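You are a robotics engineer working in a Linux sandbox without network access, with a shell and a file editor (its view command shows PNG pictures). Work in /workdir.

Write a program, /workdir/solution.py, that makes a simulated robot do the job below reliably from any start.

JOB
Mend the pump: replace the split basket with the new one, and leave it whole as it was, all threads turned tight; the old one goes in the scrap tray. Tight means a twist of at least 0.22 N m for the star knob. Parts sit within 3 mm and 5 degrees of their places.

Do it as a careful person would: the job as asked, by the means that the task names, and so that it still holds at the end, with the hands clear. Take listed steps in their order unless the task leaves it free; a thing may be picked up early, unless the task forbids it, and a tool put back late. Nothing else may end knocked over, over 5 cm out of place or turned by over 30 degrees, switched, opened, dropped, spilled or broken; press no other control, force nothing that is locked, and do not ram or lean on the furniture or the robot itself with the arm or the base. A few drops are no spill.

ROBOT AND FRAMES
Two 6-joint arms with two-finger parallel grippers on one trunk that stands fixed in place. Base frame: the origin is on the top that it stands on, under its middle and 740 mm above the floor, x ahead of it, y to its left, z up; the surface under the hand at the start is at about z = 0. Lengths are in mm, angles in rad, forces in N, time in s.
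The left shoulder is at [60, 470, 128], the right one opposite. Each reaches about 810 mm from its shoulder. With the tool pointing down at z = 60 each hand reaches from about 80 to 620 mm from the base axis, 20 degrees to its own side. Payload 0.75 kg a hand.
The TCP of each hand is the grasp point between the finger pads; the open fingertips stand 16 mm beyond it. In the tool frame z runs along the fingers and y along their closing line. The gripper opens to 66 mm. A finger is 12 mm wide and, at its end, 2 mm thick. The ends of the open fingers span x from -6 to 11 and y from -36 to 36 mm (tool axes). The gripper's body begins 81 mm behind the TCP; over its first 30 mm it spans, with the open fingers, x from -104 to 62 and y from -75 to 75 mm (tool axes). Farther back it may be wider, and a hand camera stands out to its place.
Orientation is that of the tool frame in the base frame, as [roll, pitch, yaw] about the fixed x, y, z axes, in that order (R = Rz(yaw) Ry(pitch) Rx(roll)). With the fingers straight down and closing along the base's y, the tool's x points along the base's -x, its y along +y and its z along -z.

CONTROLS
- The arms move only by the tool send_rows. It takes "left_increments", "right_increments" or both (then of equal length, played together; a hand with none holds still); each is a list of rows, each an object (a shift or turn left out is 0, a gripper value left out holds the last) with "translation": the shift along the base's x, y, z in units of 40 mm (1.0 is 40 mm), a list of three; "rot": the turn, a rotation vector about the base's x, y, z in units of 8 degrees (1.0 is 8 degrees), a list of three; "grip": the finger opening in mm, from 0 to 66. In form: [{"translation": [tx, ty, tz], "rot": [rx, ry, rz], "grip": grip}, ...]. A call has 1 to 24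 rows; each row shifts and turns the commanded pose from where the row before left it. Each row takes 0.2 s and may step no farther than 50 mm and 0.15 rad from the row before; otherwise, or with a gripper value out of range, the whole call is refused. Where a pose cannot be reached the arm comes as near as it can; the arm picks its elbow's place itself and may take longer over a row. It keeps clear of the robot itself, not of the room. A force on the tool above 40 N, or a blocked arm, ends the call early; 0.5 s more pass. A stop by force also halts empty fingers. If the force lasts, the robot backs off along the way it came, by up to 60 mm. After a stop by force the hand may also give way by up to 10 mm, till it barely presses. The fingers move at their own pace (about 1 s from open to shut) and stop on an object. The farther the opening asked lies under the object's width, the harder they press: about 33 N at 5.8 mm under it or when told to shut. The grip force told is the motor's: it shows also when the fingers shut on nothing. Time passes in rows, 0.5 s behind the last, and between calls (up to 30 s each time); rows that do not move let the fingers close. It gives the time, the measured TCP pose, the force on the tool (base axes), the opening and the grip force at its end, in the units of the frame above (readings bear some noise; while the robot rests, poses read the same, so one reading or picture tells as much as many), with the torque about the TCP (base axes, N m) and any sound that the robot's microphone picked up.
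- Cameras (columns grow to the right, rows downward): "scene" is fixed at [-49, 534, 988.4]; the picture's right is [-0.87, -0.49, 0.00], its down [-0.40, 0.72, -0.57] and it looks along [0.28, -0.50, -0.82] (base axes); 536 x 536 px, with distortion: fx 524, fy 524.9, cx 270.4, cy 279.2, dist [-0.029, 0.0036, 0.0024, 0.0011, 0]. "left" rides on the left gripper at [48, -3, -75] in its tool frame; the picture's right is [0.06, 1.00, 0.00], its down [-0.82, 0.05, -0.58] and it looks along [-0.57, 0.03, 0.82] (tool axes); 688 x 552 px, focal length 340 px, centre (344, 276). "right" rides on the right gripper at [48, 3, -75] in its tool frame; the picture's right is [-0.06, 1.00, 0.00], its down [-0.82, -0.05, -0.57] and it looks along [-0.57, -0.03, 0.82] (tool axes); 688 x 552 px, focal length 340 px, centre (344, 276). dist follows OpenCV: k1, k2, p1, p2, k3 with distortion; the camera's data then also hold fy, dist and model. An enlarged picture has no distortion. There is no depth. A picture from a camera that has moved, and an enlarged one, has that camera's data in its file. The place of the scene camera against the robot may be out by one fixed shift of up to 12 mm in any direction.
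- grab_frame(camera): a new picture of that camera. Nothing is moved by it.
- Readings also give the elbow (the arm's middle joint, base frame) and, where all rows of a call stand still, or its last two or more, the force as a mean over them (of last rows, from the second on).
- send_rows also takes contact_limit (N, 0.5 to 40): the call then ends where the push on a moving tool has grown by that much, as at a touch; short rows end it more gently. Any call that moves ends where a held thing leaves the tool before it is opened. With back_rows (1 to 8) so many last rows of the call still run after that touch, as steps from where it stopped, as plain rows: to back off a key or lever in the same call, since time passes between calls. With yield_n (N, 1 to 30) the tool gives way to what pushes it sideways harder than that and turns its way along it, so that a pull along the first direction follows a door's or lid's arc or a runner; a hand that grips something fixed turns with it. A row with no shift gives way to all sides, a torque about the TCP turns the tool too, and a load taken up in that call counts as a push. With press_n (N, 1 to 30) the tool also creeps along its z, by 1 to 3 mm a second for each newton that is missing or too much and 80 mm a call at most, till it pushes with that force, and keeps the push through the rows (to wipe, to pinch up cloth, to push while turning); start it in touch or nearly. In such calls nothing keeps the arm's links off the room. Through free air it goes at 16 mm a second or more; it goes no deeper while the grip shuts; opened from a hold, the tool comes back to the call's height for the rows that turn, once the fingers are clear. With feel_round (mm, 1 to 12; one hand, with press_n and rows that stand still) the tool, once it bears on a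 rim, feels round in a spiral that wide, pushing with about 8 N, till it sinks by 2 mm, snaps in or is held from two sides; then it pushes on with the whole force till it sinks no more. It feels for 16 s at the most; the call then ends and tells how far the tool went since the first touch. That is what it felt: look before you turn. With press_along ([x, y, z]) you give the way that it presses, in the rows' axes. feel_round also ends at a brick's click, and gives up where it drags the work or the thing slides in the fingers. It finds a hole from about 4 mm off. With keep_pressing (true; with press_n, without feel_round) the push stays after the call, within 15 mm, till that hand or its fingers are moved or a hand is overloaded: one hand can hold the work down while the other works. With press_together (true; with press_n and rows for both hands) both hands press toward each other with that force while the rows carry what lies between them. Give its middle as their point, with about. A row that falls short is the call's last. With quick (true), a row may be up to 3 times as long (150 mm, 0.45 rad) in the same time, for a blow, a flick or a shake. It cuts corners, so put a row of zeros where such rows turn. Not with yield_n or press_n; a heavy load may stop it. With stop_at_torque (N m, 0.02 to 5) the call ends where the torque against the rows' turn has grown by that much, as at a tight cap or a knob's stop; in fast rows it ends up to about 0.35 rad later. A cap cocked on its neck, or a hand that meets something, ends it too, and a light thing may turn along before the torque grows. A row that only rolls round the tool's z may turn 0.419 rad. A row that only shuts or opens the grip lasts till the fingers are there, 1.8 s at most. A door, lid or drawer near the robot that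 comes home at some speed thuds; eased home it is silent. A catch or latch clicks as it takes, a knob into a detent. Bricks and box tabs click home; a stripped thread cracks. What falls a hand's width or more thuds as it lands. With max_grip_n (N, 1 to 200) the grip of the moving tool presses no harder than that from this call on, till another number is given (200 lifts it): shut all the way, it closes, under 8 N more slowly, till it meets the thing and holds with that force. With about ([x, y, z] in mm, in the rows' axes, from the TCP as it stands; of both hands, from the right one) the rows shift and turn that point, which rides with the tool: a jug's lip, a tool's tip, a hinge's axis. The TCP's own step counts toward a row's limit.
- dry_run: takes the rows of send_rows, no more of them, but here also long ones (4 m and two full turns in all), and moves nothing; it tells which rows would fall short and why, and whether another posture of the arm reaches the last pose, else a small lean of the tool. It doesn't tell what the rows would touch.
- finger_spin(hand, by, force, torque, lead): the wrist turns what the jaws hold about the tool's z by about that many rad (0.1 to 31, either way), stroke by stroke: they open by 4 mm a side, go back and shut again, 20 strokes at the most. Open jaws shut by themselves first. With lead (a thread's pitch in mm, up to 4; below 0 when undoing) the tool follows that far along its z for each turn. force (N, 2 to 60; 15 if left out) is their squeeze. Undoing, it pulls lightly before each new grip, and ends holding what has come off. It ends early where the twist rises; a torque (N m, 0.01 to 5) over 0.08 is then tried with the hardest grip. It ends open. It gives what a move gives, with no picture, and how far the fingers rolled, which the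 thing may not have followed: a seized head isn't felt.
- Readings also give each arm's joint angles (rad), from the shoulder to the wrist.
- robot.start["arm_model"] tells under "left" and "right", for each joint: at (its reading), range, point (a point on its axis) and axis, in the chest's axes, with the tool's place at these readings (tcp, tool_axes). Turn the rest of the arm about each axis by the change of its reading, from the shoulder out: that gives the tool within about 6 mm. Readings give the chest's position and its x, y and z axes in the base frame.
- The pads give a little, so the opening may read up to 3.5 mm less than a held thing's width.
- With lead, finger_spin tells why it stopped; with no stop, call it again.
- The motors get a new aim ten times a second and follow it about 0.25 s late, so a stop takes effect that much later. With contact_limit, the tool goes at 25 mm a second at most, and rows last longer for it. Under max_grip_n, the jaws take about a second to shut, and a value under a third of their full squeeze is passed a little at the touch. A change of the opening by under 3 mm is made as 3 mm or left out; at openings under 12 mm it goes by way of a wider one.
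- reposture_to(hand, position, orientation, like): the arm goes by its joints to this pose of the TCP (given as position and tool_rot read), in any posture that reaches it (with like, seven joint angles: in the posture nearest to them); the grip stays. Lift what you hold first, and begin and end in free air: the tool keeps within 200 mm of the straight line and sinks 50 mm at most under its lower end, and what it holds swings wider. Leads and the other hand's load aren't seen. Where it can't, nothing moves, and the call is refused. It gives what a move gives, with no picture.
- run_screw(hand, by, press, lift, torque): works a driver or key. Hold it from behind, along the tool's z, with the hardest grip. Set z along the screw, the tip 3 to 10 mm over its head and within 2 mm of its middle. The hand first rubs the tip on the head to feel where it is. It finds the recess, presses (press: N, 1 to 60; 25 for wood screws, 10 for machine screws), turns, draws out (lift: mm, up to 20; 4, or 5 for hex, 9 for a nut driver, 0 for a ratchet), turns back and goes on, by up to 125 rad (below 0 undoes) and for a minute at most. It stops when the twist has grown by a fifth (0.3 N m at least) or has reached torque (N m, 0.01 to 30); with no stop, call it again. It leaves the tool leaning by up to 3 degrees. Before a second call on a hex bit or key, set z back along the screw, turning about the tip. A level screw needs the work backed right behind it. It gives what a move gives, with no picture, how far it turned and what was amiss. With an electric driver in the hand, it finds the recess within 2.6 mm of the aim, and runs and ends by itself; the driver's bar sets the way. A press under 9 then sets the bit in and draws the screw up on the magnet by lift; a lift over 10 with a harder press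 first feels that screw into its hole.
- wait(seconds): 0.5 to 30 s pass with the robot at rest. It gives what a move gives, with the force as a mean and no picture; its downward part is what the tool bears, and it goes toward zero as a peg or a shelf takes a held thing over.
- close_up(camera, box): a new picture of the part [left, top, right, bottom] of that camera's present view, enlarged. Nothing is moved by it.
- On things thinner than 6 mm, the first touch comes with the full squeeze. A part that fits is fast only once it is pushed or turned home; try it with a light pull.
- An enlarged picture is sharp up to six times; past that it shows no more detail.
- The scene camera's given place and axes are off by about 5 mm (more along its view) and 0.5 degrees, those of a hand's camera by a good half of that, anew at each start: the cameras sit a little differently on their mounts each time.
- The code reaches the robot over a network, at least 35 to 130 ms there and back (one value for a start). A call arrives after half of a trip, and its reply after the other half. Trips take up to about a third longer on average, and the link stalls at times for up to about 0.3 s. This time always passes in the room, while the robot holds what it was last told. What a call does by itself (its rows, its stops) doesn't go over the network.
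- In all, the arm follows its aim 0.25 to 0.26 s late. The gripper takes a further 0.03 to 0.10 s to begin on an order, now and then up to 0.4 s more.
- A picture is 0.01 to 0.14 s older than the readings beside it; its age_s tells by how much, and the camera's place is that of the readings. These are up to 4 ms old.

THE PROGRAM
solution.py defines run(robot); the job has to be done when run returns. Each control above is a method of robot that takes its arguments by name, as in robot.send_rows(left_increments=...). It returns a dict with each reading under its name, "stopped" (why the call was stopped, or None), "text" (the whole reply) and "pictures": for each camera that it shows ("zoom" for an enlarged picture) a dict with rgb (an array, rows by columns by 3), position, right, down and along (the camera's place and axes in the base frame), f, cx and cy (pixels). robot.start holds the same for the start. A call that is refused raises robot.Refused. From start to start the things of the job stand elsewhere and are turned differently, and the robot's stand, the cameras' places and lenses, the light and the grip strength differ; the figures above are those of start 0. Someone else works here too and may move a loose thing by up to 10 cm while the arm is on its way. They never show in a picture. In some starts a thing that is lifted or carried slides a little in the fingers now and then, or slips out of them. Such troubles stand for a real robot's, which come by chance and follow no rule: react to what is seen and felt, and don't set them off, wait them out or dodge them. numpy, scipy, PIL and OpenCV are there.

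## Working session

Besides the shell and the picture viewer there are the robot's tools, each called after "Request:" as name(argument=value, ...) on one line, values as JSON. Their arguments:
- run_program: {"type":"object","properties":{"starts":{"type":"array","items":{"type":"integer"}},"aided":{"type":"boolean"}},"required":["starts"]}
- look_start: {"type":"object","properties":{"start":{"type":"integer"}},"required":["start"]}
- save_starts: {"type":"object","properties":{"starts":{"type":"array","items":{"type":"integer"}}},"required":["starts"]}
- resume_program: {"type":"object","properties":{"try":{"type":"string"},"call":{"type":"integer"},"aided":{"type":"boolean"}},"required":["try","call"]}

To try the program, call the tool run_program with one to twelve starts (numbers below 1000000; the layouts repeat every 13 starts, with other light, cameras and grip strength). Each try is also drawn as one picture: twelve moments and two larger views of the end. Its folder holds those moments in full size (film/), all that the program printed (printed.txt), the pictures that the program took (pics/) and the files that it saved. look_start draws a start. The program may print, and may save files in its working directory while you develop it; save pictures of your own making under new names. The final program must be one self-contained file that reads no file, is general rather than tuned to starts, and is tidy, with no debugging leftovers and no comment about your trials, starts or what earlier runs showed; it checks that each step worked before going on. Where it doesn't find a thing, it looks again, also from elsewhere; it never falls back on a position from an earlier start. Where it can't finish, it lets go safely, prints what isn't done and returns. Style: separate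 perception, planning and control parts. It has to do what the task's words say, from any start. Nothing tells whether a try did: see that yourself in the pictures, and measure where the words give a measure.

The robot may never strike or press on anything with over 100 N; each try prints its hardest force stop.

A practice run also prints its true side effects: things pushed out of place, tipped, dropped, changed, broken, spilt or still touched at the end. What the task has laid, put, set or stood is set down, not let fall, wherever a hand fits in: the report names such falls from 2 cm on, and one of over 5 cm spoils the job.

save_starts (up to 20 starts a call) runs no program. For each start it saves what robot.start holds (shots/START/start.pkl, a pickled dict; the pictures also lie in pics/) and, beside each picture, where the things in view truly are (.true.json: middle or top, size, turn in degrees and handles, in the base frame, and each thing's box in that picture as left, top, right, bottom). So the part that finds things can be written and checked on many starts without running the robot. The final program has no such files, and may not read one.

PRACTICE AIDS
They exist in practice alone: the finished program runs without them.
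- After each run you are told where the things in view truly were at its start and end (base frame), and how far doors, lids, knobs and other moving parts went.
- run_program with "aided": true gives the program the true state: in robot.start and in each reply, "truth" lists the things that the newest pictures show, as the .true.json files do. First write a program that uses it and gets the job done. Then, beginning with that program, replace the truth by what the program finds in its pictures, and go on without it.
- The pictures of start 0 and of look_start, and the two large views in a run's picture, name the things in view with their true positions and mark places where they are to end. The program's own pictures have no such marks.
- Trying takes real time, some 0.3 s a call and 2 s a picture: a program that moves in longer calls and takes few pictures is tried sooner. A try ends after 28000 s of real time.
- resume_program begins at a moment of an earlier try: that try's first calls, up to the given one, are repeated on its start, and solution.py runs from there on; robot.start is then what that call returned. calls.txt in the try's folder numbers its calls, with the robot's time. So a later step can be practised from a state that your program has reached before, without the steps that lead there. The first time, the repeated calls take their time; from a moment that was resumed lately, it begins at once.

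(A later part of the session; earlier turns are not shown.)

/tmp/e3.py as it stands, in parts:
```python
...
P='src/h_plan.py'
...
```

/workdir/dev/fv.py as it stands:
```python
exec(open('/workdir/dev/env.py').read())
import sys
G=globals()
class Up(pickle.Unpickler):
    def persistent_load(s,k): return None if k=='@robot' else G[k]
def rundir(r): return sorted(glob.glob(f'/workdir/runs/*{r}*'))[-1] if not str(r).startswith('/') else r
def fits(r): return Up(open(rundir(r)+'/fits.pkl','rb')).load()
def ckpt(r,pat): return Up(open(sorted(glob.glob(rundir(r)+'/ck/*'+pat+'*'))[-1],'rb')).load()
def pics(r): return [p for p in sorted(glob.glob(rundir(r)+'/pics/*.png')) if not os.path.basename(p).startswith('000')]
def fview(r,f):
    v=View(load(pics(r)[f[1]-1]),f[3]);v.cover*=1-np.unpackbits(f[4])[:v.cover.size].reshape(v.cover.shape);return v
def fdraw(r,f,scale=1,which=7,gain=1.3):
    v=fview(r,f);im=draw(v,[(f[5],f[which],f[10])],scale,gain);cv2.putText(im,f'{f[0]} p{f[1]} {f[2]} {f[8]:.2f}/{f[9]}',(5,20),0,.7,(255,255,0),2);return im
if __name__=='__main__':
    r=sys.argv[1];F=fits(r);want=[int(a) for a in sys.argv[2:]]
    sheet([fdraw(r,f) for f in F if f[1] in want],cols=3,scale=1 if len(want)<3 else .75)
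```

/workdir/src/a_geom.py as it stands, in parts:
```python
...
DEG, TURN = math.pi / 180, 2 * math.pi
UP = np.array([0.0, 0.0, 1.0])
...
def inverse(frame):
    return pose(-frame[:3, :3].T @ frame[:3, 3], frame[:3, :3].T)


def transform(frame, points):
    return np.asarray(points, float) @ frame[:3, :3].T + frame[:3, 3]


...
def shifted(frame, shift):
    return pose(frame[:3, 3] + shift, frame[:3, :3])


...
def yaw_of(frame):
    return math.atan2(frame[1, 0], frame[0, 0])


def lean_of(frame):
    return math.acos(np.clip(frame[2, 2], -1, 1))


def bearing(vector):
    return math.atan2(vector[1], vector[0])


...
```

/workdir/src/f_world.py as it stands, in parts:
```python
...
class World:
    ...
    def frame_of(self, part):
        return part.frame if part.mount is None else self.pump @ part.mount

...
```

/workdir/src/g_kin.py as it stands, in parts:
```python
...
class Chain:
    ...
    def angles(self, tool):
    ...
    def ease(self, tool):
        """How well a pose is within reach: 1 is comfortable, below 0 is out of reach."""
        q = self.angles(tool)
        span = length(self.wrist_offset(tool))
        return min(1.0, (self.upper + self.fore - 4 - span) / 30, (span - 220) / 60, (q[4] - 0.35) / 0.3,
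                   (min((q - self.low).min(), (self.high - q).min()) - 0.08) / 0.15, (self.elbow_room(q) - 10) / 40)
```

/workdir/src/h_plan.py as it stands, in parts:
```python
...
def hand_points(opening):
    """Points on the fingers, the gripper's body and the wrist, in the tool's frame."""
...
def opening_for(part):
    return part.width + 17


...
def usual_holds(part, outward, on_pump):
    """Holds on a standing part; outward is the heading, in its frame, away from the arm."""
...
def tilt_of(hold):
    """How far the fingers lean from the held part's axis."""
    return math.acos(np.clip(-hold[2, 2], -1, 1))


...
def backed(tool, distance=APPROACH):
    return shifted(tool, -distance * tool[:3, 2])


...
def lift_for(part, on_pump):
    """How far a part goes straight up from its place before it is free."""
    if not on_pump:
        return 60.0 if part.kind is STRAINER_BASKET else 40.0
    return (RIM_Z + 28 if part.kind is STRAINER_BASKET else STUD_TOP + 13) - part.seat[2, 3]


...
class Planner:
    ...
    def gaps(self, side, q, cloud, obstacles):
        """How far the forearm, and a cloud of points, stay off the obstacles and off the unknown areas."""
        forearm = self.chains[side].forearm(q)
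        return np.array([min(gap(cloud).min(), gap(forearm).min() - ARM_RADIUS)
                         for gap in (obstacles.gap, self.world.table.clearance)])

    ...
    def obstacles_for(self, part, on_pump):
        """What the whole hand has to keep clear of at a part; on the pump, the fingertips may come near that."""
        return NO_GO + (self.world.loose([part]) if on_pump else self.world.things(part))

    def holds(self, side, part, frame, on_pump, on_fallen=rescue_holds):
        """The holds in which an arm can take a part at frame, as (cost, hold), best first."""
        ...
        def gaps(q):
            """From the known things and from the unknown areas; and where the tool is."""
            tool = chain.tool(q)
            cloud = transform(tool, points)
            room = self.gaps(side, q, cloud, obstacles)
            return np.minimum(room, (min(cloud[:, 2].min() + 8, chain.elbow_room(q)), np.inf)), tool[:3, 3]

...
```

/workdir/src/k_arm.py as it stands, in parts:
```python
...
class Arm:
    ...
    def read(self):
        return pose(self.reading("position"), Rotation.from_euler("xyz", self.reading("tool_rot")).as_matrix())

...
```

Request:
run_program(starts=[175,185,186,187,188,189,190,191,192,193,194,195], aided=true)

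```text
start 175: the program ran to its end; ended at 1618 s after 639 calls; force stops 0; side effects: none; picture: runs/040_start175/film.png
truly, at the start (base frame, mm): pool pump middle [272.0, -103.0, 117.0], turned -85.0 degrees; new basket middle [339.0, -468.0, 64.0], turned -84.0 degrees; strainer lid middle [265.0, -30.0, 184.0], turned -85.0 degrees; clamp bar middle [265.0, -30.0, 216.0], turned 5.0 degrees; star knob middle [182.0, -38.0, 237.0], turned -85.0 degrees; star knob middle [349.0, -22.0, 237.0], turned -85.0 degrees; split basket middle [265.0, -30.0, 117.0], turned -85.0 degrees; scrap tray top [400.0, 185.0, 4.0], turned -90.0 degrees; garden sliding door middle [567.0, 763.0, 394.0], slid to 1250.0 (shut 0.0, open 1250.0); scrap tray middle [400.0, 185.0, 18.0], turned -90.0 degrees
truly, at the end (base frame, mm): pool pump middle [272.0, -103.0, 117.0], turned -84.0 degrees; new basket middle [265.0, -30.0, 117.0], turned 97.0 degrees; strainer lid middle [264.0, -30.0, 184.0], turned -178.0 degrees; clamp bar middle [263.0, -30.0, 216.0], turned 5.0 degrees; star knob middle [181.0, -38.0, 237.0], turned -121.0 degrees; star knob middle [348.0, -22.0, 237.0], turned -99.0 degrees; split basket middle [398.0, 182.0, 68.0], turned -39.0 degrees; scrap tray top [400.0, 185.0, 4.0], turned -90.0 degrees; garden sliding door middle [567.0, 763.0, 394.0], slid to 1250.0 (shut 0.0, open 1250.0)
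truly, parts that move: garden sliding door slides from 0 (shut) to 1250 (open) mm: 1250 at the start, 1250 to 1250 on the way, 1250 at the end
While bringing the strainer lid to the seat: the strainer lid is not where it was.
real 1750 steps left 0

start 185: the program ran to its end; ended at 1390 s after 656 calls; force stops 0; side effects: none; picture: runs/040_start185/film.png
truly, at the start (base frame, mm): pool pump middle [199.0, -110.0, 117.0], turned -98.0 degrees; new basket middle [459.0, -138.0, 64.0], turned 78.0 degrees; strainer lid middle [209.0, -38.0, 184.0], turned -98.0 degrees; clamp bar middle [209.0, -38.0, 216.0], turned -8.0 degrees; star knob middle [126.0, -27.0, 237.0], turned -98.0 degrees; star knob middle [292.0, -49.0, 237.0], turned -98.0 degrees; split basket middle [209.0, -38.0, 117.0], turned -98.0 degrees; scrap tray top [431.0, 130.0, 4.0], turned 73.0 degrees; leaflet middle [644.0, 360.0, 133.0], turned -91.0 degrees
truly, at the end (base frame, mm): pool pump middle [198.0, -112.0, 117.0], turned -97.0 degrees; new basket middle [207.0, -39.0, 117.0], turned 83.0 degrees; strainer lid middle [206.0, -39.0, 184.0], turned -97.0 degrees; clamp bar middle [208.0, -39.0, 216.0], turned -7.0 degrees; star knob middle [123.0, -29.0, 237.0], turned -99.0 degrees; star knob middle [290.0, -49.0, 237.0], turned -70.0 degrees; split basket middle [432.0, 128.0, 68.0], turned -43.0 degrees; leaflet middle [644.0, 360.0, 133.0], turned -91.0 degrees
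While bringing the star knob to the seat: the star knob is not where it was.
real 1450 steps left 0

start 186: the program ran to its end; ended at 1837 s after 677 calls; force stops 0; side effects: none; picture: runs/040_start186/film.png
truly, at the start (base frame, mm): pool pump middle [236.0, -118.0, 117.0], turned -82.0 degrees; new basket middle [340.0, -390.0, 64.0], turned -94.0 degrees; strainer lid middle [226.0, -46.0, 184.0], turned -82.0 degrees; clamp bar middle [226.0, -46.0, 216.0], turned 8.0 degrees; star knob middle [143.0, -57.0, 237.0], turned -82.0 degrees; star knob middle [310.0, -35.0, 237.0], turned -82.0 degrees; split basket middle [226.0, -46.0, 117.0], turned -82.0 degrees; scrap tray top [400.0, 185.0, 4.0], turned -90.0 degrees; garden sliding door middle [567.0, 763.0, 394.0], slid to 1250.0 (shut 0.0, open 1250.0); leaflet middle [617.0, 316.0, 133.0], turned -88.0 degrees; scrap tray middle [400.0, 185.0, 18.0], turned -90.0 degrees
truly, at the end (base frame, mm): pool pump middle [235.0, -118.0, 117.0], turned -83.0 degrees; new basket middle [225.0, -46.0, 117.0], turned 89.0 degrees; strainer lid middle [225.0, -45.0, 184.0], turned -82.0 degrees; clamp bar middle [225.0, -46.0, 216.0], turned 7.0 degrees; star knob middle [143.0, -56.0, 237.0], turned 180.0 degrees; star knob middle [309.0, -35.0, 237.0], turned -75.0 degrees; split basket middle [401.0, 184.0, 68.0], turned -40.0 degrees; scrap tray top [400.0, 185.0, 4.0], turned -90.0 degrees; garden sliding door middle [567.0, 763.0, 394.0], slid to 1250.0 (shut 0.0, open 1250.0); leaflet middle [617.0, 316.0, 133.0], turned -88.0 degrees
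truly, parts that move: garden sliding door slides from 0 (shut) to 1250 (open) mm: 1250 at the start, 1250 to 1250 on the way, 1250 at the end
real 1889 steps left 0

start 187: the program ran to its end; ended at 1382 s after 602 calls; force stops 0; side effects: none; picture: runs/040_start187/film.png
truly, at the start (base frame, mm): pool pump middle [191.0, -97.0, 117.0], turned -85.0 degrees; new basket middle [431.0, -334.0, 64.0], turned -77.0 degrees; strainer lid middle [184.0, -24.0, 184.0], turned -85.0 degrees; clamp bar middle [184.0, -24.0, 216.0], turned 5.0 degrees; star knob middle [101.0, -32.0, 237.0], turned -85.0 degrees; star knob middle [268.0, -16.0, 237.0], turned -85.0 degrees; split basket middle [184.0, -24.0, 117.0], turned -85.0 degrees; scrap tray top [400.0, 185.0, 4.0], turned -90.0 degrees; garden sliding door middle [567.0, 763.0, 394.0], slid to 1250.0 (shut 0.0, open 1250.0); scrap tray middle [400.0, 185.0, 18.0], turned -90.0 degrees
truly, at the end (base frame, mm): pool pump middle [190.0, -98.0, 117.0], turned -84.0 degrees; new basket middle [183.0, -26.0, 117.0], turned 96.0 degrees; strainer lid middle [182.0, -26.0, 184.0], turned -84.0 degrees; clamp bar middle [183.0, -24.0, 216.0], turned 6.0 degrees; star knob middle [99.0, -34.0, 237.0], turned -116.0 degrees; star knob middle [266.0, -17.0, 237.0], turned -78.0 degrees; split basket middle [401.0, 185.0, 68.0], turned -11.0 degrees; scrap tray top [400.0, 185.0, 4.0], turned -90.0 degrees; garden sliding door middle [567.0, 763.0, 394.0], slid to 1250.0 (shut 0.0, open 1250.0)
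truly, parts that move: garden sliding door slides from 0 (shut) to 1250 (open) mm: 1250 at the start, 1250 to 1250 on the way, 1250 at the end
While bringing the clamp bar to the seat: the clamp bar is not where it was.
real 1438 steps left 0

start 188: the program ran to its end; ended at 1405 s after 610 calls; force stops 0; side effects: none; picture: runs/040_start188/film.png
truly, at the start (base frame, mm): pool pump middle [272.0, -103.0, 117.0], turned -85.0 degrees; new basket middle [339.0, -468.0, 64.0], turned -84.0 degrees; strainer lid middle [265.0, -30.0, 184.0], turned -85.0 degrees; clamp bar middle [265.0, -30.0, 216.0], turned 5.0 degrees; star knob middle [182.0, -38.0, 237.0], turned -85.0 degrees; star knob middle [349.0, -22.0, 237.0], turned -85.0 degrees; split basket middle [265.0, -30.0, 117.0], turned -85.0 degrees; scrap tray top [400.0, 185.0, 4.0], turned -90.0 degrees; garden sliding door middle [567.0, 763.0, 394.0], slid to 1250.0 (shut 0.0, open 1250.0); scrap tray middle [400.0, 185.0, 18.0], turned -90.0 degrees
truly, at the end (base frame, mm): pool pump middle [270.0, -104.0, 117.0], turned -83.0 degrees; new basket middle [262.0, -31.0, 117.0], turned 96.0 degrees; strainer lid middle [262.0, -31.0, 184.0], turned -84.0 degrees; clamp bar middle [261.0, -32.0, 216.0], turned 6.0 degrees; star knob middle [178.0, -41.0, 237.0], turned -77.0 degrees; star knob middle [345.0, -22.0, 237.0], turned -89.0 degrees; split basket middle [398.0, 180.0, 68.0], turned -39.0 degrees; garden sliding door middle [567.0, 763.0, 394.0], slid to 1250.0 (shut 0.0, open 1250.0)
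truly, parts that move: garden sliding door slides from 0 (shut) to 1250 (open) mm: 1250 at the start, 1250 to 1250 on the way, 1250 at the end
real 1402 steps left 0

start 189: the program ran to its end; ended at 1402 s after 599 calls; force stops 0; side effects: none; picture: runs/040_start189/film.png
truly, at the start (base frame, mm): pool pump middle [278.0, -112.0, 117.0], turned -39.0 degrees; new basket middle [382.0, -446.0, 64.0], turned 80.0 degrees; strainer lid middle [222.0, -66.0, 184.0], turned -39.0 degrees; clamp bar middle [222.0, -66.0, 216.0], turned 51.0 degrees; star knob middle [168.0, -131.0, 237.0], turned -39.0 degrees; star knob middle [275.0, -1.0, 237.0], turned -39.0 degrees; split basket middle [222.0, -66.0, 117.0], turned -39.0 degrees; scrap tray top [400.0, 185.0, 4.0], turned -90.0 degrees; garden sliding door middle [567.0, 763.0, 394.0], slid to 1250.0 (shut 0.0, open 1250.0); scrap tray middle [400.0, 185.0, 18.0], turned -90.0 degrees
truly, at the end (base frame, mm): pool pump middle [277.0, -113.0, 117.0], turned -38.0 degrees; new basket middle [220.0, -68.0, 117.0], turned -39.0 degrees; strainer lid middle [219.0, -68.0, 184.0], turned -38.0 degrees; clamp bar middle [219.0, -68.0, 216.0], turned 51.0 degrees; star knob middle [168.0, -133.0, 237.0], turned -50.0 degrees; star knob middle [272.0, -2.0, 237.0], turned -48.0 degrees; split basket middle [400.0, 184.0, 68.0], turned -10.0 degrees; garden sliding door middle [567.0, 763.0, 394.0], slid to 1250.0 (shut 0.0, open 1250.0)
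truly, parts that move: garden sliding door slides from 0 (shut) to 1250 (open) mm: 1250 at the start, 1250 to 1250 on the way, 1250 at the end
real 1427 steps left 0

start 190: the program ran to its end; ended at 1983 s after 750 calls; force stops 0; side effects: none; picture: runs/040_start190/film.png
truly, at the start (base frame, mm): pool pump middle [261.0, -70.0, 117.0], turned -90.0 degrees; new basket middle [76.0, -212.0, 64.0], turned 17.0 degrees; strainer lid middle [261.0, 3.0, 184.0], turned -90.0 degrees; clamp bar middle [261.0, 3.0, 216.0], turned 0.0 degrees; star knob middle [177.0, 3.0, 237.0], turned -90.0 degrees; star knob middle [345.0, 3.0, 237.0], turned -90.0 degrees; split basket middle [261.0, 3.0, 117.0], turned -90.0 degrees; scrap tray top [250.0, 235.0, 4.0], turned -90.0 degrees; leaflet middle [463.0, 339.0, 133.0], turned -87.0 degrees; garden sliding door middle [417.0, 813.0, 394.0], slid to 1250.0 (shut 0.0, open 1250.0); scrap tray middle [250.0, 235.0, 18.0], turned -90.0 degrees
truly, at the end (base frame, mm): pool pump middle [262.0, -70.0, 117.0], turned -90.0 degrees; new basket middle [261.0, 4.0, 117.0], turned -90.0 degrees; strainer lid middle [261.0, 3.0, 184.0], turned -89.0 degrees; clamp bar middle [260.0, 4.0, 216.0], turned 0.0 degrees; star knob middle [177.0, 3.0, 237.0], turned -91.0 degrees; star knob middle [345.0, 3.0, 237.0], turned -93.0 degrees; split basket middle [238.0, 233.0, 68.0], turned -52.0 degrees; leaflet middle [463.0, 339.0, 133.0], turned -87.0 degrees; garden sliding door middle [417.0, 813.0, 394.0], slid to 1250.0 (shut 0.0, open 1250.0); scrap tray middle [250.0, 235.0, 18.0], turned -90.0 degrees
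truly, parts that move: garden sliding door slides from 0 (shut) to 1250 (open) mm: 1250 at the start, 1250 to 1250 on the way, 1250 at the end
While bringing the clamp bar to the seat: the clamp bar is not where it was.
real 2048 steps left 0

start 191: the program ran to its end; ended at 1018 s after 531 calls; force stops 0; side effects: none; picture: runs/040_start191/film.png
truly, at the start (base frame, mm): pool pump middle [186.0, 13.0, 117.0], turned -88.0 degrees; new basket middle [383.0, -212.0, 64.0], turned -4.0 degrees; strainer lid middle [184.0, 86.0, 184.0], turned -88.0 degrees; clamp bar middle [184.0, 86.0, 216.0], turned 2.0 degrees; star knob middle [100.0, 83.0, 237.0], turned -88.0 degrees; star knob middle [268.0, 88.0, 237.0], turned -88.0 degrees; split basket middle [184.0, 86.0, 117.0], turned -88.0 degrees; scrap tray top [400.0, 285.0, 4.0], turned -90.0 degrees; scrap tray middle [400.0, 285.0, 18.0], turned -90.0 degrees
truly, at the end (base frame, mm): pool pump middle [186.0, 13.0, 117.0], turned -89.0 degrees; new basket middle [185.0, 87.0, 117.0], turned -89.0 degrees; strainer lid middle [185.0, 87.0, 184.0], turned -89.0 degrees; clamp bar middle [184.0, 86.0, 216.0], turned 1.0 degrees; star knob middle [101.0, 84.0, 237.0], turned -64.0 degrees; star knob middle [269.0, 88.0, 237.0], turned -90.0 degrees; split basket middle [388.0, 287.0, 68.0], turned -89.0 degrees; scrap tray middle [400.0, 285.0, 18.0], turned -90.0 degrees
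truly, parts that move: garden sliding door slides from 0 (shut) to 1250 (open) mm: 1250 at the start, 1250 to 1250 on the way, 1250 at the end
While bringing the clamp bar to the table: stopped in row 5 (left hand): the held thing left the tool; the commanded pose is now the measured one.
real 1076 steps left 0

start 192: the program ran to its end; ended at 1160 s after 558 calls; force stops 0; side effects: none; picture: runs/040_start192/film.png
truly, at the start (base frame, mm): pool pump middle [237.0, -148.0, 117.0], turned -63.0 degrees; new basket middle [296.0, -483.0, 64.0], turned -90.0 degrees; strainer lid middle [204.0, -83.0, 184.0], turned -63.0 degrees; clamp bar middle [204.0, -83.0, 216.0], turned 27.0 degrees; star knob middle [129.0, -121.0, 237.0], turned -63.0 degrees; star knob middle [280.0, -46.0, 237.0], turned -63.0 degrees; split basket middle [204.0, -83.0, 117.0], turned -63.0 degrees; scrap tray top [400.0, 185.0, 4.0], turned -90.0 degrees; garden sliding door middle [567.0, 763.0, 394.0], slid to 1250.0 (shut 0.0, open 1250.0); scrap tray middle [400.0, 185.0, 18.0], turned -90.0 degrees; leaflet middle [624.0, 262.0, 133.0], turned -86.0 degrees
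truly, at the end (base frame, mm): pool pump middle [234.0, -151.0, 117.0], turned -62.0 degrees; new basket middle [201.0, -87.0, 117.0], turned 112.0 degrees; strainer lid middle [201.0, -86.0, 184.0], turned -55.0 degrees; clamp bar middle [200.0, -86.0, 216.0], turned 27.0 degrees; star knob middle [126.0, -125.0, 237.0], turned -61.0 degrees; star knob middle [275.0, -47.0, 237.0], turned -60.0 degrees; split basket middle [400.0, 186.0, 68.0], turned -41.0 degrees; garden sliding door middle [567.0, 763.0, 394.0], slid to 1250.0 (shut 0.0, open 1250.0); scrap tray middle [400.0, 185.0, 18.0], turned -90.0 degrees
truly, parts that move: garden sliding door slides from 0 (shut) to 1250 (open) mm: 1250 at the start, 1250 to 1250 on the way, 1250 at the end
real 1216 steps left 0

start 193: the program ran to its end; ended at 2126 s after 1099 calls; force stops 0; side effects: none; picture: runs/040_start193/film.png
truly, at the start (base frame, mm): pool pump middle [250.0, 153.0, 117.0], turned 135.0 degrees; new basket middle [-44.0, 135.0, 64.0], turned -27.0 degrees; strainer lid middle [302.0, 102.0, 184.0], turned 135.0 degrees; clamp bar middle [302.0, 102.0, 216.0], turned -135.0 degrees; star knob middle [361.0, 161.0, 237.0], turned 135.0 degrees; star knob middle [243.0, 42.0, 237.0], turned 135.0 degrees; split basket middle [302.0, 102.0, 117.0], turned 135.0 degrees; scrap tray top [0.0, -185.0, 4.0], turned 90.0 degrees
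truly, at the end (base frame, mm): pool pump middle [250.0, 153.0, 117.0], turned 136.0 degrees; new basket middle [303.0, 101.0, 117.0], turned -44.0 degrees; strainer lid middle [302.0, 103.0, 184.0], turned 135.0 degrees; clamp bar middle [320.0, 522.0, 7.0], turned 11.0 degrees; star knob middle [102.0, 62.0, 15.0], turned 111.0 degrees; star knob middle [337.0, 462.0, 15.0], turned -51.0 degrees; split basket middle [-4.0, -185.0, 68.0], turned -137.0 degrees; scrap tray top [0.0, -185.0, 4.0], turned 90.0 degrees
FAILED the clamp bar does not come to rest at its place
real 1875 steps left 3

start 194: the program ran to its end; ended at 1048 s after 553 calls; force stops 0; side effects: none; picture: runs/040_start194/film.png
truly, at the start (base frame, mm): pool pump middle [179.0, 60.0, 117.0], turned -83.0 degrees; new basket middle [376.0, -27.0, 64.0], turned 12.0 degrees; strainer lid middle [170.0, 132.0, 184.0], turned -83.0 degrees; clamp bar middle [170.0, 132.0, 216.0], turned 7.0 degrees; star knob middle [87.0, 122.0, 237.0], turned -83.0 degrees; star knob middle [253.0, 142.0, 237.0], turned -83.0 degrees; split basket middle [170.0, 132.0, 117.0], turned -83.0 degrees; scrap tray top [400.0, 285.0, 4.0], turned -90.0 degrees; scrap tray middle [400.0, 285.0, 18.0], turned -90.0 degrees
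truly, at the end (base frame, mm): pool pump middle [178.0, 60.0, 117.0], turned -83.0 degrees; new basket middle [170.0, 132.0, 117.0], turned -83.0 degrees; strainer lid middle [170.0, 132.0, 184.0], turned -86.0 degrees; clamp bar middle [168.0, 133.0, 216.0], turned 7.0 degrees; star knob middle [86.0, 122.0, 237.0], turned -138.0 degrees; star knob middle [252.0, 143.0, 237.0], turned -8.0 degrees; split basket middle [388.0, 286.0, 68.0], turned -89.0 degrees; scrap tray top [400.0, 285.0, 4.0], turned -90.0 degrees; scrap tray middle [400.0, 285.0, 18.0], turned -90.0 degrees; leaflet middle [650.0, 365.0, 133.0], turned -85.0 degrees
truly, parts that move: garden sliding door slides from 0 (shut) to 1250 (open) mm: 1250 at the start, 1250 to 1250 on the way, 1250 at the end
While bringing the strainer lid to the seat: stopped in row 6 (left hand): the held thing left the tool; the commanded pose is now the measured one.
real 1149 steps left 0

start 195: the program ran to its end; ended at 1480 s after 603 calls; force stops 0; side effects: none; picture: runs/040_start195/film.png
truly, at the start (base frame, mm): pool pump middle [240.0, -79.0, 117.0], turned -102.0 degrees; new basket middle [305.0, -381.0, 64.0], turned -6.0 degrees; strainer lid middle [255.0, -8.0, 184.0], turned -102.0 degrees; clamp bar middle [255.0, -8.0, 216.0], turned -12.0 degrees; star knob middle [173.0, 10.0, 237.0], turned -102.0 degrees; star knob middle [337.0, -25.0, 237.0], turned -102.0 degrees; split basket middle [255.0, -8.0, 117.0], turned -102.0 degrees; scrap tray top [300.0, 235.0, 4.0], turned -90.0 degrees; garden sliding door middle [467.0, 813.0, 394.0], slid to 1250.0 (shut 0.0, open 1250.0); scrap tray middle [300.0, 235.0, 18.0], turned -90.0 degrees; leaflet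 middle [529.0, 191.0, 133.0], turned -92.0 degrees
truly, at the end (base frame, mm): pool pump middle [240.0, -79.0, 117.0], turned -102.0 degrees; new basket middle [257.0, -8.0, 117.0], turned 77.0 degrees; strainer lid middle [256.0, -8.0, 184.0], turned -102.0 degrees; clamp bar middle [256.0, -7.0, 216.0], turned -13.0 degrees; star knob middle [174.0, 10.0, 237.0], turned -100.0 degrees; star knob middle [338.0, -26.0, 237.0], turned -86.0 degrees; split basket middle [302.0, 236.0, 68.0], turned -44.0 degrees; garden sliding door middle [467.0, 813.0, 394.0], slid to 1250.0 (shut 0.0, open 1250.0); scrap tray middle [300.0, 235.0, 18.0], turned -90.0 degrees; leaflet middle [529.0, 191.0, 133.0], turned -92.0 degrees
truly, parts that move: garden sliding door slides from 0 (shut) to 1250 (open) mm: 1250 at the start, 1250 to 1250 on the way, 1250 at the end
real 1512 steps left 0
```

```bash
cd /workdir; grep -n "=====\|!!\|FAILED" runs/040_start193/notes.txt | cut -c1-160 | head -40; N=$(grep -n "===== clamp bar seat" runs/040_start193/notes.txt | head -1 | cut -d: -f1); sed -n "$N,+75p" runs/040_start193/notes.txt | cut -c1-200
```

```text
37:  36  ===== star knob table t 71.6 real 147
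95:  91  ===== star knob table t 215.1 real 289
153: 145  ===== clamp bar table t 341.4 real 411
183: 173  ===== strainer lid table t 397.2 real 462
213: 205  ===== split basket tray t 452.7 real 511
292: 272  ===== new basket seat t 599.1 real 629
340: 306  ===== strainer lid seat t 667.1 real 692
387: 333  ===== clamp bar seat t 710.1 real 731
1345:1096   !! Failure bring the clamp bar does not come to rest at its place
1346:1096  FAILED Failure('the clamp bar does not come to rest at its place')
 333  ===== clamp bar seat t 710.1 real 731
 334     # find pump
 335      swept left 1 p [274.5 142.3 370.4] [ 0.   1.3  0.3 -0.1  0.   0. ] F [-0.3, -0.2, -0.6] tw 0.00 w 51.9 0.0
 336       match left (1.5, 0.5) 0.91/304 [-0.3  0.5 -0.   0.   0.1  0. ] pic 89
 336      ->  [301.5  99.7   0.  135.7   0. ] err [-3.4 -3.7  1.6 -1.7  0.5 -0.9]
 336     pump [301.5  99.7   0.  135.7   0. ] true [([302.0, 103.0, 184.0], 135.0, 0)] [([250.0, 153.0, 117.0], 136.0, 0)]
 336     # find star knob
 337      swept left 1 p [313.6 458.9 223.7] [-2.1 -0.7  1.4 -0.1 -0.4 -0.1] F [-0.1, 1.5, -0.5] tw 0.00 w 51.9 0.1
 338       match left (12, 5) 0.81/90 [-1.8  0.7  0.6  0.  -0.1  0.3] pic 90
 338      ->  [338.6 459.2   0.  -50.5   0. ] err [ 0.8 -4.3 -0.2 -1.6 -0.9 -0.1]
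 338     star knob believed [338.6 459.2  13.4 -50.5   0. ] true [([102.0, 62.0, 15.0], 111.0, 0), ([337.0, 462.0, 15.0], -51.0, 0)]
 338     # find star knob
 339      swept left 1 p [ 99.   83.1 223.7] [ 0.3 -0.3  1.3  0.1  0.  -0.2] F [0.3, -1.4, 1.6] tw -0.03 w 51.9 0.1
 340       match left (12, 5) 0.86/90 [ 0.   0.8  0.6 -0.  -0.  -0.1] pic 91
 340      ->  [101.1  59.7   0.  110.7   0. ] err [-5.3 -3.1  1.2 -1.3  1.5 -0.2]
 340     star knob believed [101.1  59.7  13.4 110.7   0. ] true [([102.0, 62.0, 15.0], 111.0, 0), ([337.0, 462.0, 15.0], -51.0, 0)]
 340     # find clamp bar
 341      swept left 1 p [297.  513.6 211. ] [-0.3 -1.7  1.6  0.1 -0.4 -0.2] F [0.9, -0.2, 1.4] tw -0.01 w 51.9 0.1
 342       match left (12, 5) 1.00/105 [-1.1 -0.1  0.7  0.  -0.   0. ] pic 92
 342      ->  [320.3 519.7   0.   10.9   0. ] err [ 1.7 -3.7 -0.4 -1.4 -1.2 -0.1]
 342     clamp bar believed [320.3 519.7   7.   10.9   0. ] true [([319.0, 522.0, 7.0], 11.0, 0)]
 342     # find split basket
 343       swept left 1 p [299.9 468.6 343.5] [ 0.  -1.4 -1.5  0.1  0.4 -0.2] F [1.9, -0.8, 0.6] tw 0.03 w 51.9 0.1
 344      swept right 1 p [   0.8 -212.8  324.9] [ 0.1 -1.1 -0.6  0.  -0.  -0. ] F [-0.2, 0.6, 0.0] tw 0.01 w 26.0 0.0
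 345      match right (12, 5) 0.97/159 [-1.3 -0.6 -0.6 -0.1 -0.   0.2] pic 93
 345       match right (12, 5) 0.97/159 [-1.3 -0.6 -0.6 -0.1 -0.   0.2] pic 93
 345      ->  [  -6.  -188.4    4.  -136.9    0. ] err [-0.1 -3.6  1.5 -0.1  0.7 -1.1]
 345     split basket believed [  -6.  -188.4   67.  -136.9    0. ] true [([-4.0, -185.0, 68.0], -137.0, 0)]
 345     # find scrap tray
 346      swept right 1 p [  51.  -174.4  224.7] [-0.2  0.3  1.5  0.2 -0.1 -0.1] F [0.9, -1.0, -1.9] tw -0.02 w 26.0 0.0
 347       match right (12, 5) 0.91/54 [ 3.8  0.2  1.1 -0.1  0.2  0.1] pic 94
 347      ->  [  -1.5 -187.5    0.     0.4    0. ] err [-0.7 -2.5  1.8 -0.1  0.6 -1.3]
 347     scrap tray believed [  -1.5 -187.5   17.5    0.4    0. ] true [([0.0, -185.0, 4.0], 90.0, None), ([0.0, -185.0, 18.0], 90.0, 0)]
 349      swept right 1 p [ 298.1 -468.2  344.6] [-1.8  1.8 -0.4  0.  -0.3  0.4] F [-0.5, 0.5, -1.3] tw -0.04 w 26.0 0.0
 350      swept left 1 p [142.1 247.  345.8] [ 0.1  2.5  0.8 -0.5 -0.2 -0. ] F [0.2, 1.1, -1.4] tw 0.02 w 51.9 0.0
 353      swept left 1 p [258.5 330.1 343.5] [ 2.  -2.2 -1.5  0.4  0.5 -0. ] F [0.2, -0.7, -0.4] tw -0.00 w 51.9 0.1
 356      swept left 1 p [297.8 469.4 346.1] [-2.1 -0.6  1.1  0.1 -0.2  0.1] F [0.8, -0.6, 0.1] tw 0.01 w 51.9 0.0
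 359      swept right 1 p [ 141.2 -244.6  345.4] [-0.8 -0.1  0.4  0.   0.1 -0.1] F [-0.1, -0.8, -1.9] tw -0.03 w 26.0 0.1
 362      swept right 1 p [ 255.4 -331.9  344.6] [-1.1  0.5 -0.4  0.1 -0.   0. ] F [0.1, 0.6, 1.0] tw -0.04 w 26.0 0.0
 365      swept right 1 p [ 301.2 -468.6  343. ] [ 1.3  1.4 -2.   0.1  0.4  0.1] F [1.0, -0.3, 0.7] tw 0.02 w 26.0 0.1
 367    plan left tilt 0 cost 12 None
 367    # find pump
 368     swept left 1 p [273.2 140.7 369.6] [-1.2 -0.5 -0.5  0.   0.2 -0.2] F [0.4, -0.9, 0.4] tw 0.03 w 51.9 0.1
 369      match left (1.5, 0.5) 0.90/304 [-0.9 -0.5  0.   0.   0.  -0. ] pic 107
 369     ->  [300.9  99.2   0.  135.7   0. ] err [-3.3 -3.6  1.6 -1.7  0.5 -0.9]
 369    pump [300.9  99.2   0.  135.7   0. ] true [([302.0, 103.0, 184.0], 135.0, 0)] [([250.0, 153.0, 117.0], 136.0, 0)]
 369    # find clamp bar
 370     swept left 1 p [295.8 515.1 210.2] [-0.5 -0.   0.8  0.  -0.1  0.1] F [0.1, -0.1, 1.0] tw -0.00 w 51.9 0.0
 371     fit free 0.95/105 [-0.6 -0.1  2.9 -0.1  1.1  0.1] pic 108
 371    clamp bar believed [319.7 519.6   9.9  10.9   1.1] true [([319.0, 522.0, 7.0], 11.0, 0)]
 371    plan left tilt 0 cost 13 None
 371    # take left
 371     # reach left
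 373       swept left 1 p [323.2 520.1  58. ] [ 0.2 -0.   0.7 -0.  -0.  -0.1] F [0.2, 0.5, -1.5] tw -0.04 w 42.9 0.1
 374       fit free 1.00/79 [ 0.5 -0.  -2.9  0.3 -1.5 -0.1] pic 109
 374      clamp bar believed [320.2 519.6   7.   10.8   0.5] true [([319.0, 522.0, 7.0], 11.0, 0)]
 374      settled p [323.2 520.1  58. ] [ 0.9  0.3  3.5 -0.3  1.5  0. ] F [0.2, 0.5, -1.5] tw -0.04 w 42.9 0.1
 375      settled p [322.4 519.2  20.4] [-0.2 -0.8  0.9 -0.1 -0.1 -0.2] F [-0.6, 0.4, 0.2] tw -0.05 w 42.9 0.1
 376     clasp p [322.3 519.   20.4]  F [-1.6, -1.4, 0.4] tw -0.01 w 25.4 32.9
 377     lifted p [320.1 518.7  58.9]  F [-1.4, 0.0, -3.7] tw -0.02 w 25.4 32.5
 378      fit part 0.97/71 [ 0.3 -0.5 -0.6  0.2 -0.3  0.1] pic 110
 378     held clamp bar [318.1 518.4  44.9  10.7   0.3] true [([317.0, 521.0, 46.0], 11.0, 0)] hold [ 2.   0.2 21. ]
 379    swept left 1 p [320.1 520.6  59.6] [-1.9  0.3 -1.4 -0.1  0.2  0.1] F [-1.9, 0.8, -2.6] tw 0.00 w 25.4 33.2
 380    # set_down left
 381      fit part 1.00/71 [ 0.2  0.  -0.  -0.   0.1  0. ] pic 112
 381     held clamp bar [318.2 520.2  45.6  11.2   0.3] true [([317.0, 522.0, 47.0], 11.0, 1)] hold [ 1.9  0.1 21. ]
 388     lowered -0.9 p [322.4 520.2  20.1] [ 0.5 -0.1 -0.9  0.1 -0.4 -0.2] F [-6.3, -1.9, 16.8] tw -0.07 w 25.4 33.7
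 391    # TRACK clamp bar
 391     # SEARCH clamp bar
 392      swept left 2 p [263.5 509.1 311.4] [-2.6 -0.5 -0.   0.1 -0.3  0.2] F [-2.0, -0.2, -2.0] tw -0.02 w 42.4 0.1
 393      sightings [320.7 520.    0. ] 250 pic 113 0.96/114 [319.4 520.2  12.2  11.    2.1] | 0.79/114 [ 305.4  517.3   22.5 -169.1    9.6]
 394       swept left 1 p [308.7 517.3 160.5] [ 0.6 -0.7  1.1  0.2  0.   0. ] F [0.6, 0.0, 0.9] tw 0.00 w 42.4 0.1
 395       sightings [319.4 520.2  12.2] 100 pic 114 1.00/88 [321.5 520.   10.7  11.    3.1] | 0.74/107 [338.3 523.3   9.4  10.9   0.2] | 0.64/114 [353.1 526.2  10.9  10.9   1.8]
 395       fit free 1.00/87 [-1.2 -0.2 -1.2  0.5 -1.8 -0.1] pic 114
 395       fit free 0.78/99 [-8.4 -1.6 -0.7 -0.2  1.5  0. ] pic 114
 395       fit free 0.66/114 [ 1.4  0.3 -0.3  0.5  0.5  0. ] pic 114
```

```bash
cd /workdir; sed -n 153,182p runs/040_start193/notes.txt | cut -c1-170; cat > /tmp/p193.py <<'E'
exec(open('/workdir/dev/fv.py').read().split("if __name__")[0])
def brief(f): return None if f is None else np.round(np.r_[f[:3,3],math.degrees(yaw_of(f)),math.degrees(lean_of(f))],1)
n,J=ckpt('040_start193','0333');W,P=J.world,J.planner
for p in W.parts: print(p.name,brief(W.frame_of(p)),p.mount is not None,brief(p.berth))
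b=W.bar
for side in P.chains:
    hs=P.holds(side,b,b.frame,False);print(side,'table',[(round(c),round(tilt_of(h)/DEG),round(bearing(-h[0,:3])/DEG)) for c,h in hs])
    seat=W.pump@b.seat
    hs2=P.holds(side,b,seat,True);print(side,'seat',[(round(c),round(tilt_of(h)/DEG),round(bearing(-h[0,:3])/DEG)) for c,h in hs2])
    for h in usual_holds(b,0,True):
        ch=P.chains[side];tool=seat@inverse(h)
        e=[round(ch.ease(t),2) for t in (tool, shifted(tool, UP * lift_for(b, True)), backed(tool))]
        hand = hand_points(opening_for(b));pts=transform(tool,hand);tips=hand[:,2]>=-30
        if side=='left':print('  ',round(tilt_of(h)/DEG),round(bearing(-h[0,:3])/DEG),e,np.round(ch.angles(tool),2),P.gaps(side,ch.angles(tool),pts[~tips],P.obstacles_for(b,True)).round())
E
python3 /tmp/p193.py; cat src/g_kin.py
```

```text
 145  ===== clamp bar table t 341.4 real 411
 146    plan left tilt 0 cost 27 None
 146    # find pump
 147     swept left 2 p [274.4 141.5 370.7] [-0.1  0.8  0.6 -0.1 -0.3  0.3] F [1.3, -2.2, 2.5] tw -0.02 w 55.5 0.0
 148      match left (1.5, 0.5) 0.89/271 [-0.1  1.1 -0.1  0.1  0.   0. ] pic 40
 148     ->  [301.7  99.7   0.  135.7   0. ] err [-3.5 -3.7  1.6 -1.7  0.5 -0.9]
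 148    pump [301.7  99.7   0.  135.7   0. ] true [([302.0, 102.0, 184.0], 136.0, 0)] [([250.0, 153.0, 117.0], 136.0, 0)]
 148    plan left tilt 0 cost 27 None
 148    # take left
 148     # reach left
 150       swept left 1 p [299.6  97.2 263.5] [-0.3 -0.7  0.   0.2  0.2 -0.2] F [1.3, -4.3, 2.1] tw 0.01 w 42.5 0.1
 151        match left (1.5, 0.5) 0.94/253 [-0.7 -0.3  0.2 -0.1  0.1 -0. ] pic 41
 151       ->  [301.5  99.7   0.  135.7   0. ] err [-3.2 -4.1  0.9 -1.7  0.6 -0.5]
 151       fit part 0.94/66 [-0.3 -0.2 -0.1 -0.   0.  -0. ] pic 41
 151      clamp bar believed [ 301.3   99.5  215.9 -134.4    0. ] true [([302.0, 102.0, 216.0], -134.0, 0)]
 151      settled p [299.7  97.1 263.3] [ 0.2 -0.6 -0.   0.2  0.1 -0.1] F [1.3, -4.3, 2.1] tw 0.01 w 42.5 0.1
 152      settled p [299.7  97.7 227.2] [ 0.1 -0.  -1.1 -0.1  0.  -0. ] F [1.3, -1.1, 0.4] tw -0.03 w 42.5 0.0
 153     clasp p [300.3  98.  227.3]  F [-0.5, 1.0, -0.3] tw 0.01 w 25.4 33.2
 157     lifted p [301.   97.7 263.4]  F [2.9, -3.1, -0.1] tw 0.02 w 25.4 33.1
 158      fit part 0.91/69 [-0.  -0.1 -0.3 -0.4  0.4  0.1] pic 42
 158     held clamp bar [ 302.7   99.5  251.7 -134.3    0.6] true [([303.0, 101.0, 252.0], -134.0, 0)] hold [ 2.4  0.  18.7]
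 160    swept left 4 p [322.3 520.5  59. ] [-0.2  0.   0.3  0.1  0.2  0.1] F [1.4, 1.1, -2.7] tw 0.03 w 25.4 33.0
 161    # set_down left
 162      fit part 0.97/70 [ 0.2  0.1  0.  -0.1  0.1  0. ] pic 44
 162     held clamp bar [320.  520.1  47.4  11.1   0.3] true [([318.0, 522.0, 48.0], 11.0, 1)] hold [ 2.2  0.  18.7]
 169     lowered -1.1 p [323.1 520.5  17.6] [ 0.8  0.1 -1.1  0.  -0.5 -0. ] F [-6.4, 0.5, 15.1] tw 0.01 w 25.4 32.4
 172      WATCH clamp bar [302. 102. 216.] -> [319. 522.   7.] 11.0 0
 173      match left (4, 2) 1.00/79 [ 0.7 -0.3 -0.4 -0.  -0.  -0.1] pic 45
 173     ->  [321.3 519.9   0.   10.9   0. ] err [ 2.  -2.6 -0.2 -1.1 -1.2  0.7]
 173    clamp bar believed [321.3 519.9   7.   10.9   0. ] true [([319.0, 522.0, 7.0], 11.0, 0)]
star knob [340.2 458.5   0.  -50.7   0. ] False [ 340.   460.     0.  -159.3    0. ]
star knob [101.1  59.1   0.  110.8   0. ] False [100.   60.    0.   67.3   0. ]
clamp bar [321.3 519.9   0.   10.9   0. ] False [320.  520.    0.   10.9   0. ]
strainer lid [300.7 100.1 158.  135.7   0. ] True None
split basket [  -4.8 -187.8    4.  -137.1    0. ] False [160. -20.   0.   0.   0.]
new basket [301.5  98.4  53.  135.7   0. ] True None
scrap tray [  -5.3 -187.7    0.     0.3    0. ] False None
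left table []
left seat [(4, 0, 0), (5, 0, 180), (7, 4, 0), (9, 4, 180), (11, 8, 0), (12, 8, 180), (14, 12, 0), (15, 12, 180), (17, 16, 0), (18, 16, 180), (21, 20, 0), (22, 20, 180), (25, 24, 0), (26, 24, 180), (34, 28, 0), (35, 28, 180), (42, 32, 0), (45, 32, 180), (48, 36, 0), (54, 36, 180)]
   0 0 [1.0, 1.0, 1.0] [-1.    0.49  0.98  0.    1.67  1.35] [200.  92.]
   4 0 [1.0, 1.0, 1.0] [-0.97  0.48  1.   -0.07  1.65  1.37] [201.  88.]
   8 0 [1.0, 1.0, 1.0] [-0.93  0.47  1.02 -0.14  1.63  1.4 ] [201.  80.]
   12 0 [1.0, 1.0, 1.0] [-0.9   0.46  1.04 -0.21  1.62  1.43] [202.  76.]
   16 0 [1.0, 1.0, 1.0] [-0.87  0.45  1.06 -0.28  1.6   1.46] [202.  68.]
   20 0 [1.0, 1.0, 1.0] [-0.83  0.45  1.08 -0.35  1.59  1.5 ] [203.  64.]
   24 0 [1.0, 1.0, 1.0] [-0.8   0.45  1.1  -0.42  1.58  1.53] [203.  56.]
   28 0 [1.0, 1.0, 1.0] [-0.77  0.45  1.12 -0.49  1.57  1.57] [203.  52.]
   32 0 [1.0, 1.0, 1.0] [-0.74  0.45  1.15 -0.56  1.57  1.61] [203.  48.]
   36 0 [1.0, 1.0, 1.0] [-0.71  0.45  1.17 -0.63  1.57  1.65] [203.  40.]
   40 0 [1.0, 1.0, 1.0] [-0.69  0.45  1.19 -0.7   1.57  1.69] [202.  36.]
   0 180 [1.0, 1.0, 1.0] [-0.99  0.49  0.98  0.    1.67 -1.78] [201.  68.]
   4 180 [1.0, 1.0, 1.0] [-1.02  0.5   0.97  0.07  1.69 -1.81] [200.  72.]
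   8 180 [1.0, 1.0, 1.0] [-1.05  0.52  0.95  0.14  1.72 -1.83] [199.  76.]
   12 180 [1.0, 1.0, 1.0] [-1.08  0.53  0.93  0.2   1.74 -1.85] [198.  80.]
   16 180 [1.0, 1.0, 1.0] [-1.11  0.55  0.92  0.27  1.76 -1.87] [198.  88.]
   20 180 [1.0, 1.0, 1.0] [-1.14  0.57  0.9   0.33  1.79 -1.88] [197.  92.]
   24 180 [1.0, 1.0, 1.0] [-1.17  0.59  0.89  0.4   1.81 -1.9 ] [196. 100.]
   28 180 [1.0, 1.0, np.float64(0.96)] [-1.19  0.6   0.88  0.46  1.84 -1.91] [195. 104.]
   32 180 [1.0, np.float64(0.89), np.float64(0.81)] [-1.22  0.63  0.87  0.52  1.86 -1.92] [194. 112.]
   36 180 [1.0, np.float64(0.77), np.float64(0.66)] [-1.24  0.65  0.87  0.58  1.89 -1.93] [193. 120.]
   40 180 [1.0, np.float64(0.66), np.float64(0.53)] [-1.26  0.67  0.86  0.65  1.91 -1.93] [191. 124.]
right table []
right seat [(51, 36, 180)]


# =============================================================================
# Planning: what an arm can reach
# =============================================================================

DOWN = np.diag([-1.0, 1.0, -1.0])
OPEN = 66.0
ARM_RADIUS = 40.0


def pointing(heading, tilt):
    """Tool axes with the fingers leaning from straight down toward heading, closing across it."""
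    return turn_z(heading) @ turn_y(-tilt) @ DOWN


class Chain:
    """One arm's links.  Angles: waist, shoulder, elbow bend, forearm roll, wrist bend, wrist roll."""

    def __init__(self, start, side):
        model = start["arm_model"][side]
        points = np.array(model["point"]) + start["chest position"]
        tcp = np.array(model["tcp"]) + start["chest position"]
        self.shoulder = points[1]
        self.upper, self.fore, self.hand = (length(points[3] - points[1]), length(points[5] - points[3]),
                                            length(tcp - points[5]))
        used = [0, 1, 3, 4, 5, 6]
        zero = self.angles(pose(tcp, Rotation.from_matrix(np.array(model["tool_axes"]).T).as_matrix()))
        zero = (zero - np.array(model["at"])[used]) * [0, 1, 1, 0, 1, 0]
        self.low, self.high = np.array(model["range"])[used].T + zero
        self.crook = zero[1]    # the upper arm runs this far behind the line to the elbow, and then turns a corner

    def wrist_offset(self, tool):
        return tool[:3, 3] - self.hand * tool[:3, 2] - self.shoulder

    def angles(self, tool):
        offset = self.wrist_offset(tool)
        span = min(length(offset), self.upper + self.fore - 1.2)
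        bend = math.acos(max(-1.0, (span ** 2 - self.upper ** 2 - self.fore ** 2) / (2 * self.upper * self.fore)))
        shoulder = (math.atan2(math.hypot(offset[0], offset[1]), offset[2])
                    - math.atan2(self.fore * math.sin(bend), self.upper + self.fore * math.cos(bend)))
        rest = (turn_z(bearing(offset)) @ turn_y(shoulder + bend)).T @ tool[:3, :3]
        return np.array([bearing(offset), shoulder, bend, math.atan2(rest[1, 2], rest[0, 2]),
                         math.acos(np.clip(rest[2, 2], -1, 1)), math.atan2(rest[2, 1], -rest[2, 0])])

    def links(self, q):
        """Joint axes, points on them, and the tool's pose."""
        waist = turn_z(q[0])
        fore = waist @ turn_y(q[1] + q[2])
        rolled = fore @ turn_z(q[3])
        axes = rolled @ turn_y(q[4]) @ turn_z(q[5])
        elbow = self.shoulder + self.upper * (waist @ turn_y(q[1]))[:, 2]
        wrist = elbow + self.fore * fore[:, 2]
        return (np.array([UP, waist[:, 1], waist[:, 1], fore[:, 2], rolled[:, 1], axes[:, 2]]),
                np.array([self.shoulder, self.shoulder, elbow, wrist, wrist, wrist]),
                pose(wrist + self.hand * axes[:, 2], axes))

    def tool(self, q):
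        return self.links(q)[2]

    def forearm(self, q):
        """Points on the forearm's middle line."""
        return np.linspace(*self.links(q)[1][2:4], 7)

    def middle_line(self, q):
        """Points along the whole arm, from the shoulder to the wrist."""
        corner = self.shoulder + self.upper * (turn_z(q[0]) @ turn_y(q[1] - self.crook))[:, 2]
        return np.vstack([np.linspace(self.shoulder, corner, 7), self.forearm(q)])

    def jacobian(self, q):
        axes, points, tool = self.links(q)
        return np.vstack([np.cross(axes, tool[:3, 3] - points).T, axes.T])

    def allowed(self, q):
        """The nearest angles that are safely inside the joints' ranges."""
        return np.clip(q, np.maximum(self.low + 0.015, [-4, -4, 0.12, -4, -4, -4]), self.high - 0.015)

    def burden(self, q):
        """A measure of the torque that the arm's own weight puts on each joint."""
        axes, points, tool = self.links(q)
        masses = (points[1:4] + [points[2], points[3], tool[:3, 3]]) / 2
        levers = [(masses[first:] - point).sum(0) for first, point in zip((3, 0, 1, 2, 2, 3), points)]
        return (np.cross(levers, -UP) * axes).sum(1)

    def elbow_room(self, q):
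        """How much farther the elbow may swing out beside or behind the shoulder, where a wall may stand."""
        x, y = self.upper * math.sin(q[1]) * turn_z(q[0])[:2, 0]
        return min(110 - y * np.sign(self.shoulder[1]), 160 + x)

    def ease(self, tool):
        """How well a pose is within reach: 1 is comfortable, below 0 is out of reach."""
        q = self.angles(tool)
        span = length(self.wrist_offset(tool))
        return min(1.0, (self.upper + self.fore - 4 - span) / 30, (span - 220) / 60, (q[4] - 0.35) / 0.3,
                   (min((q - self.low).min(), (self.high - q).min()) - 0.08) / 0.15, (self.elbow_room(q) - 10) / 40)
```

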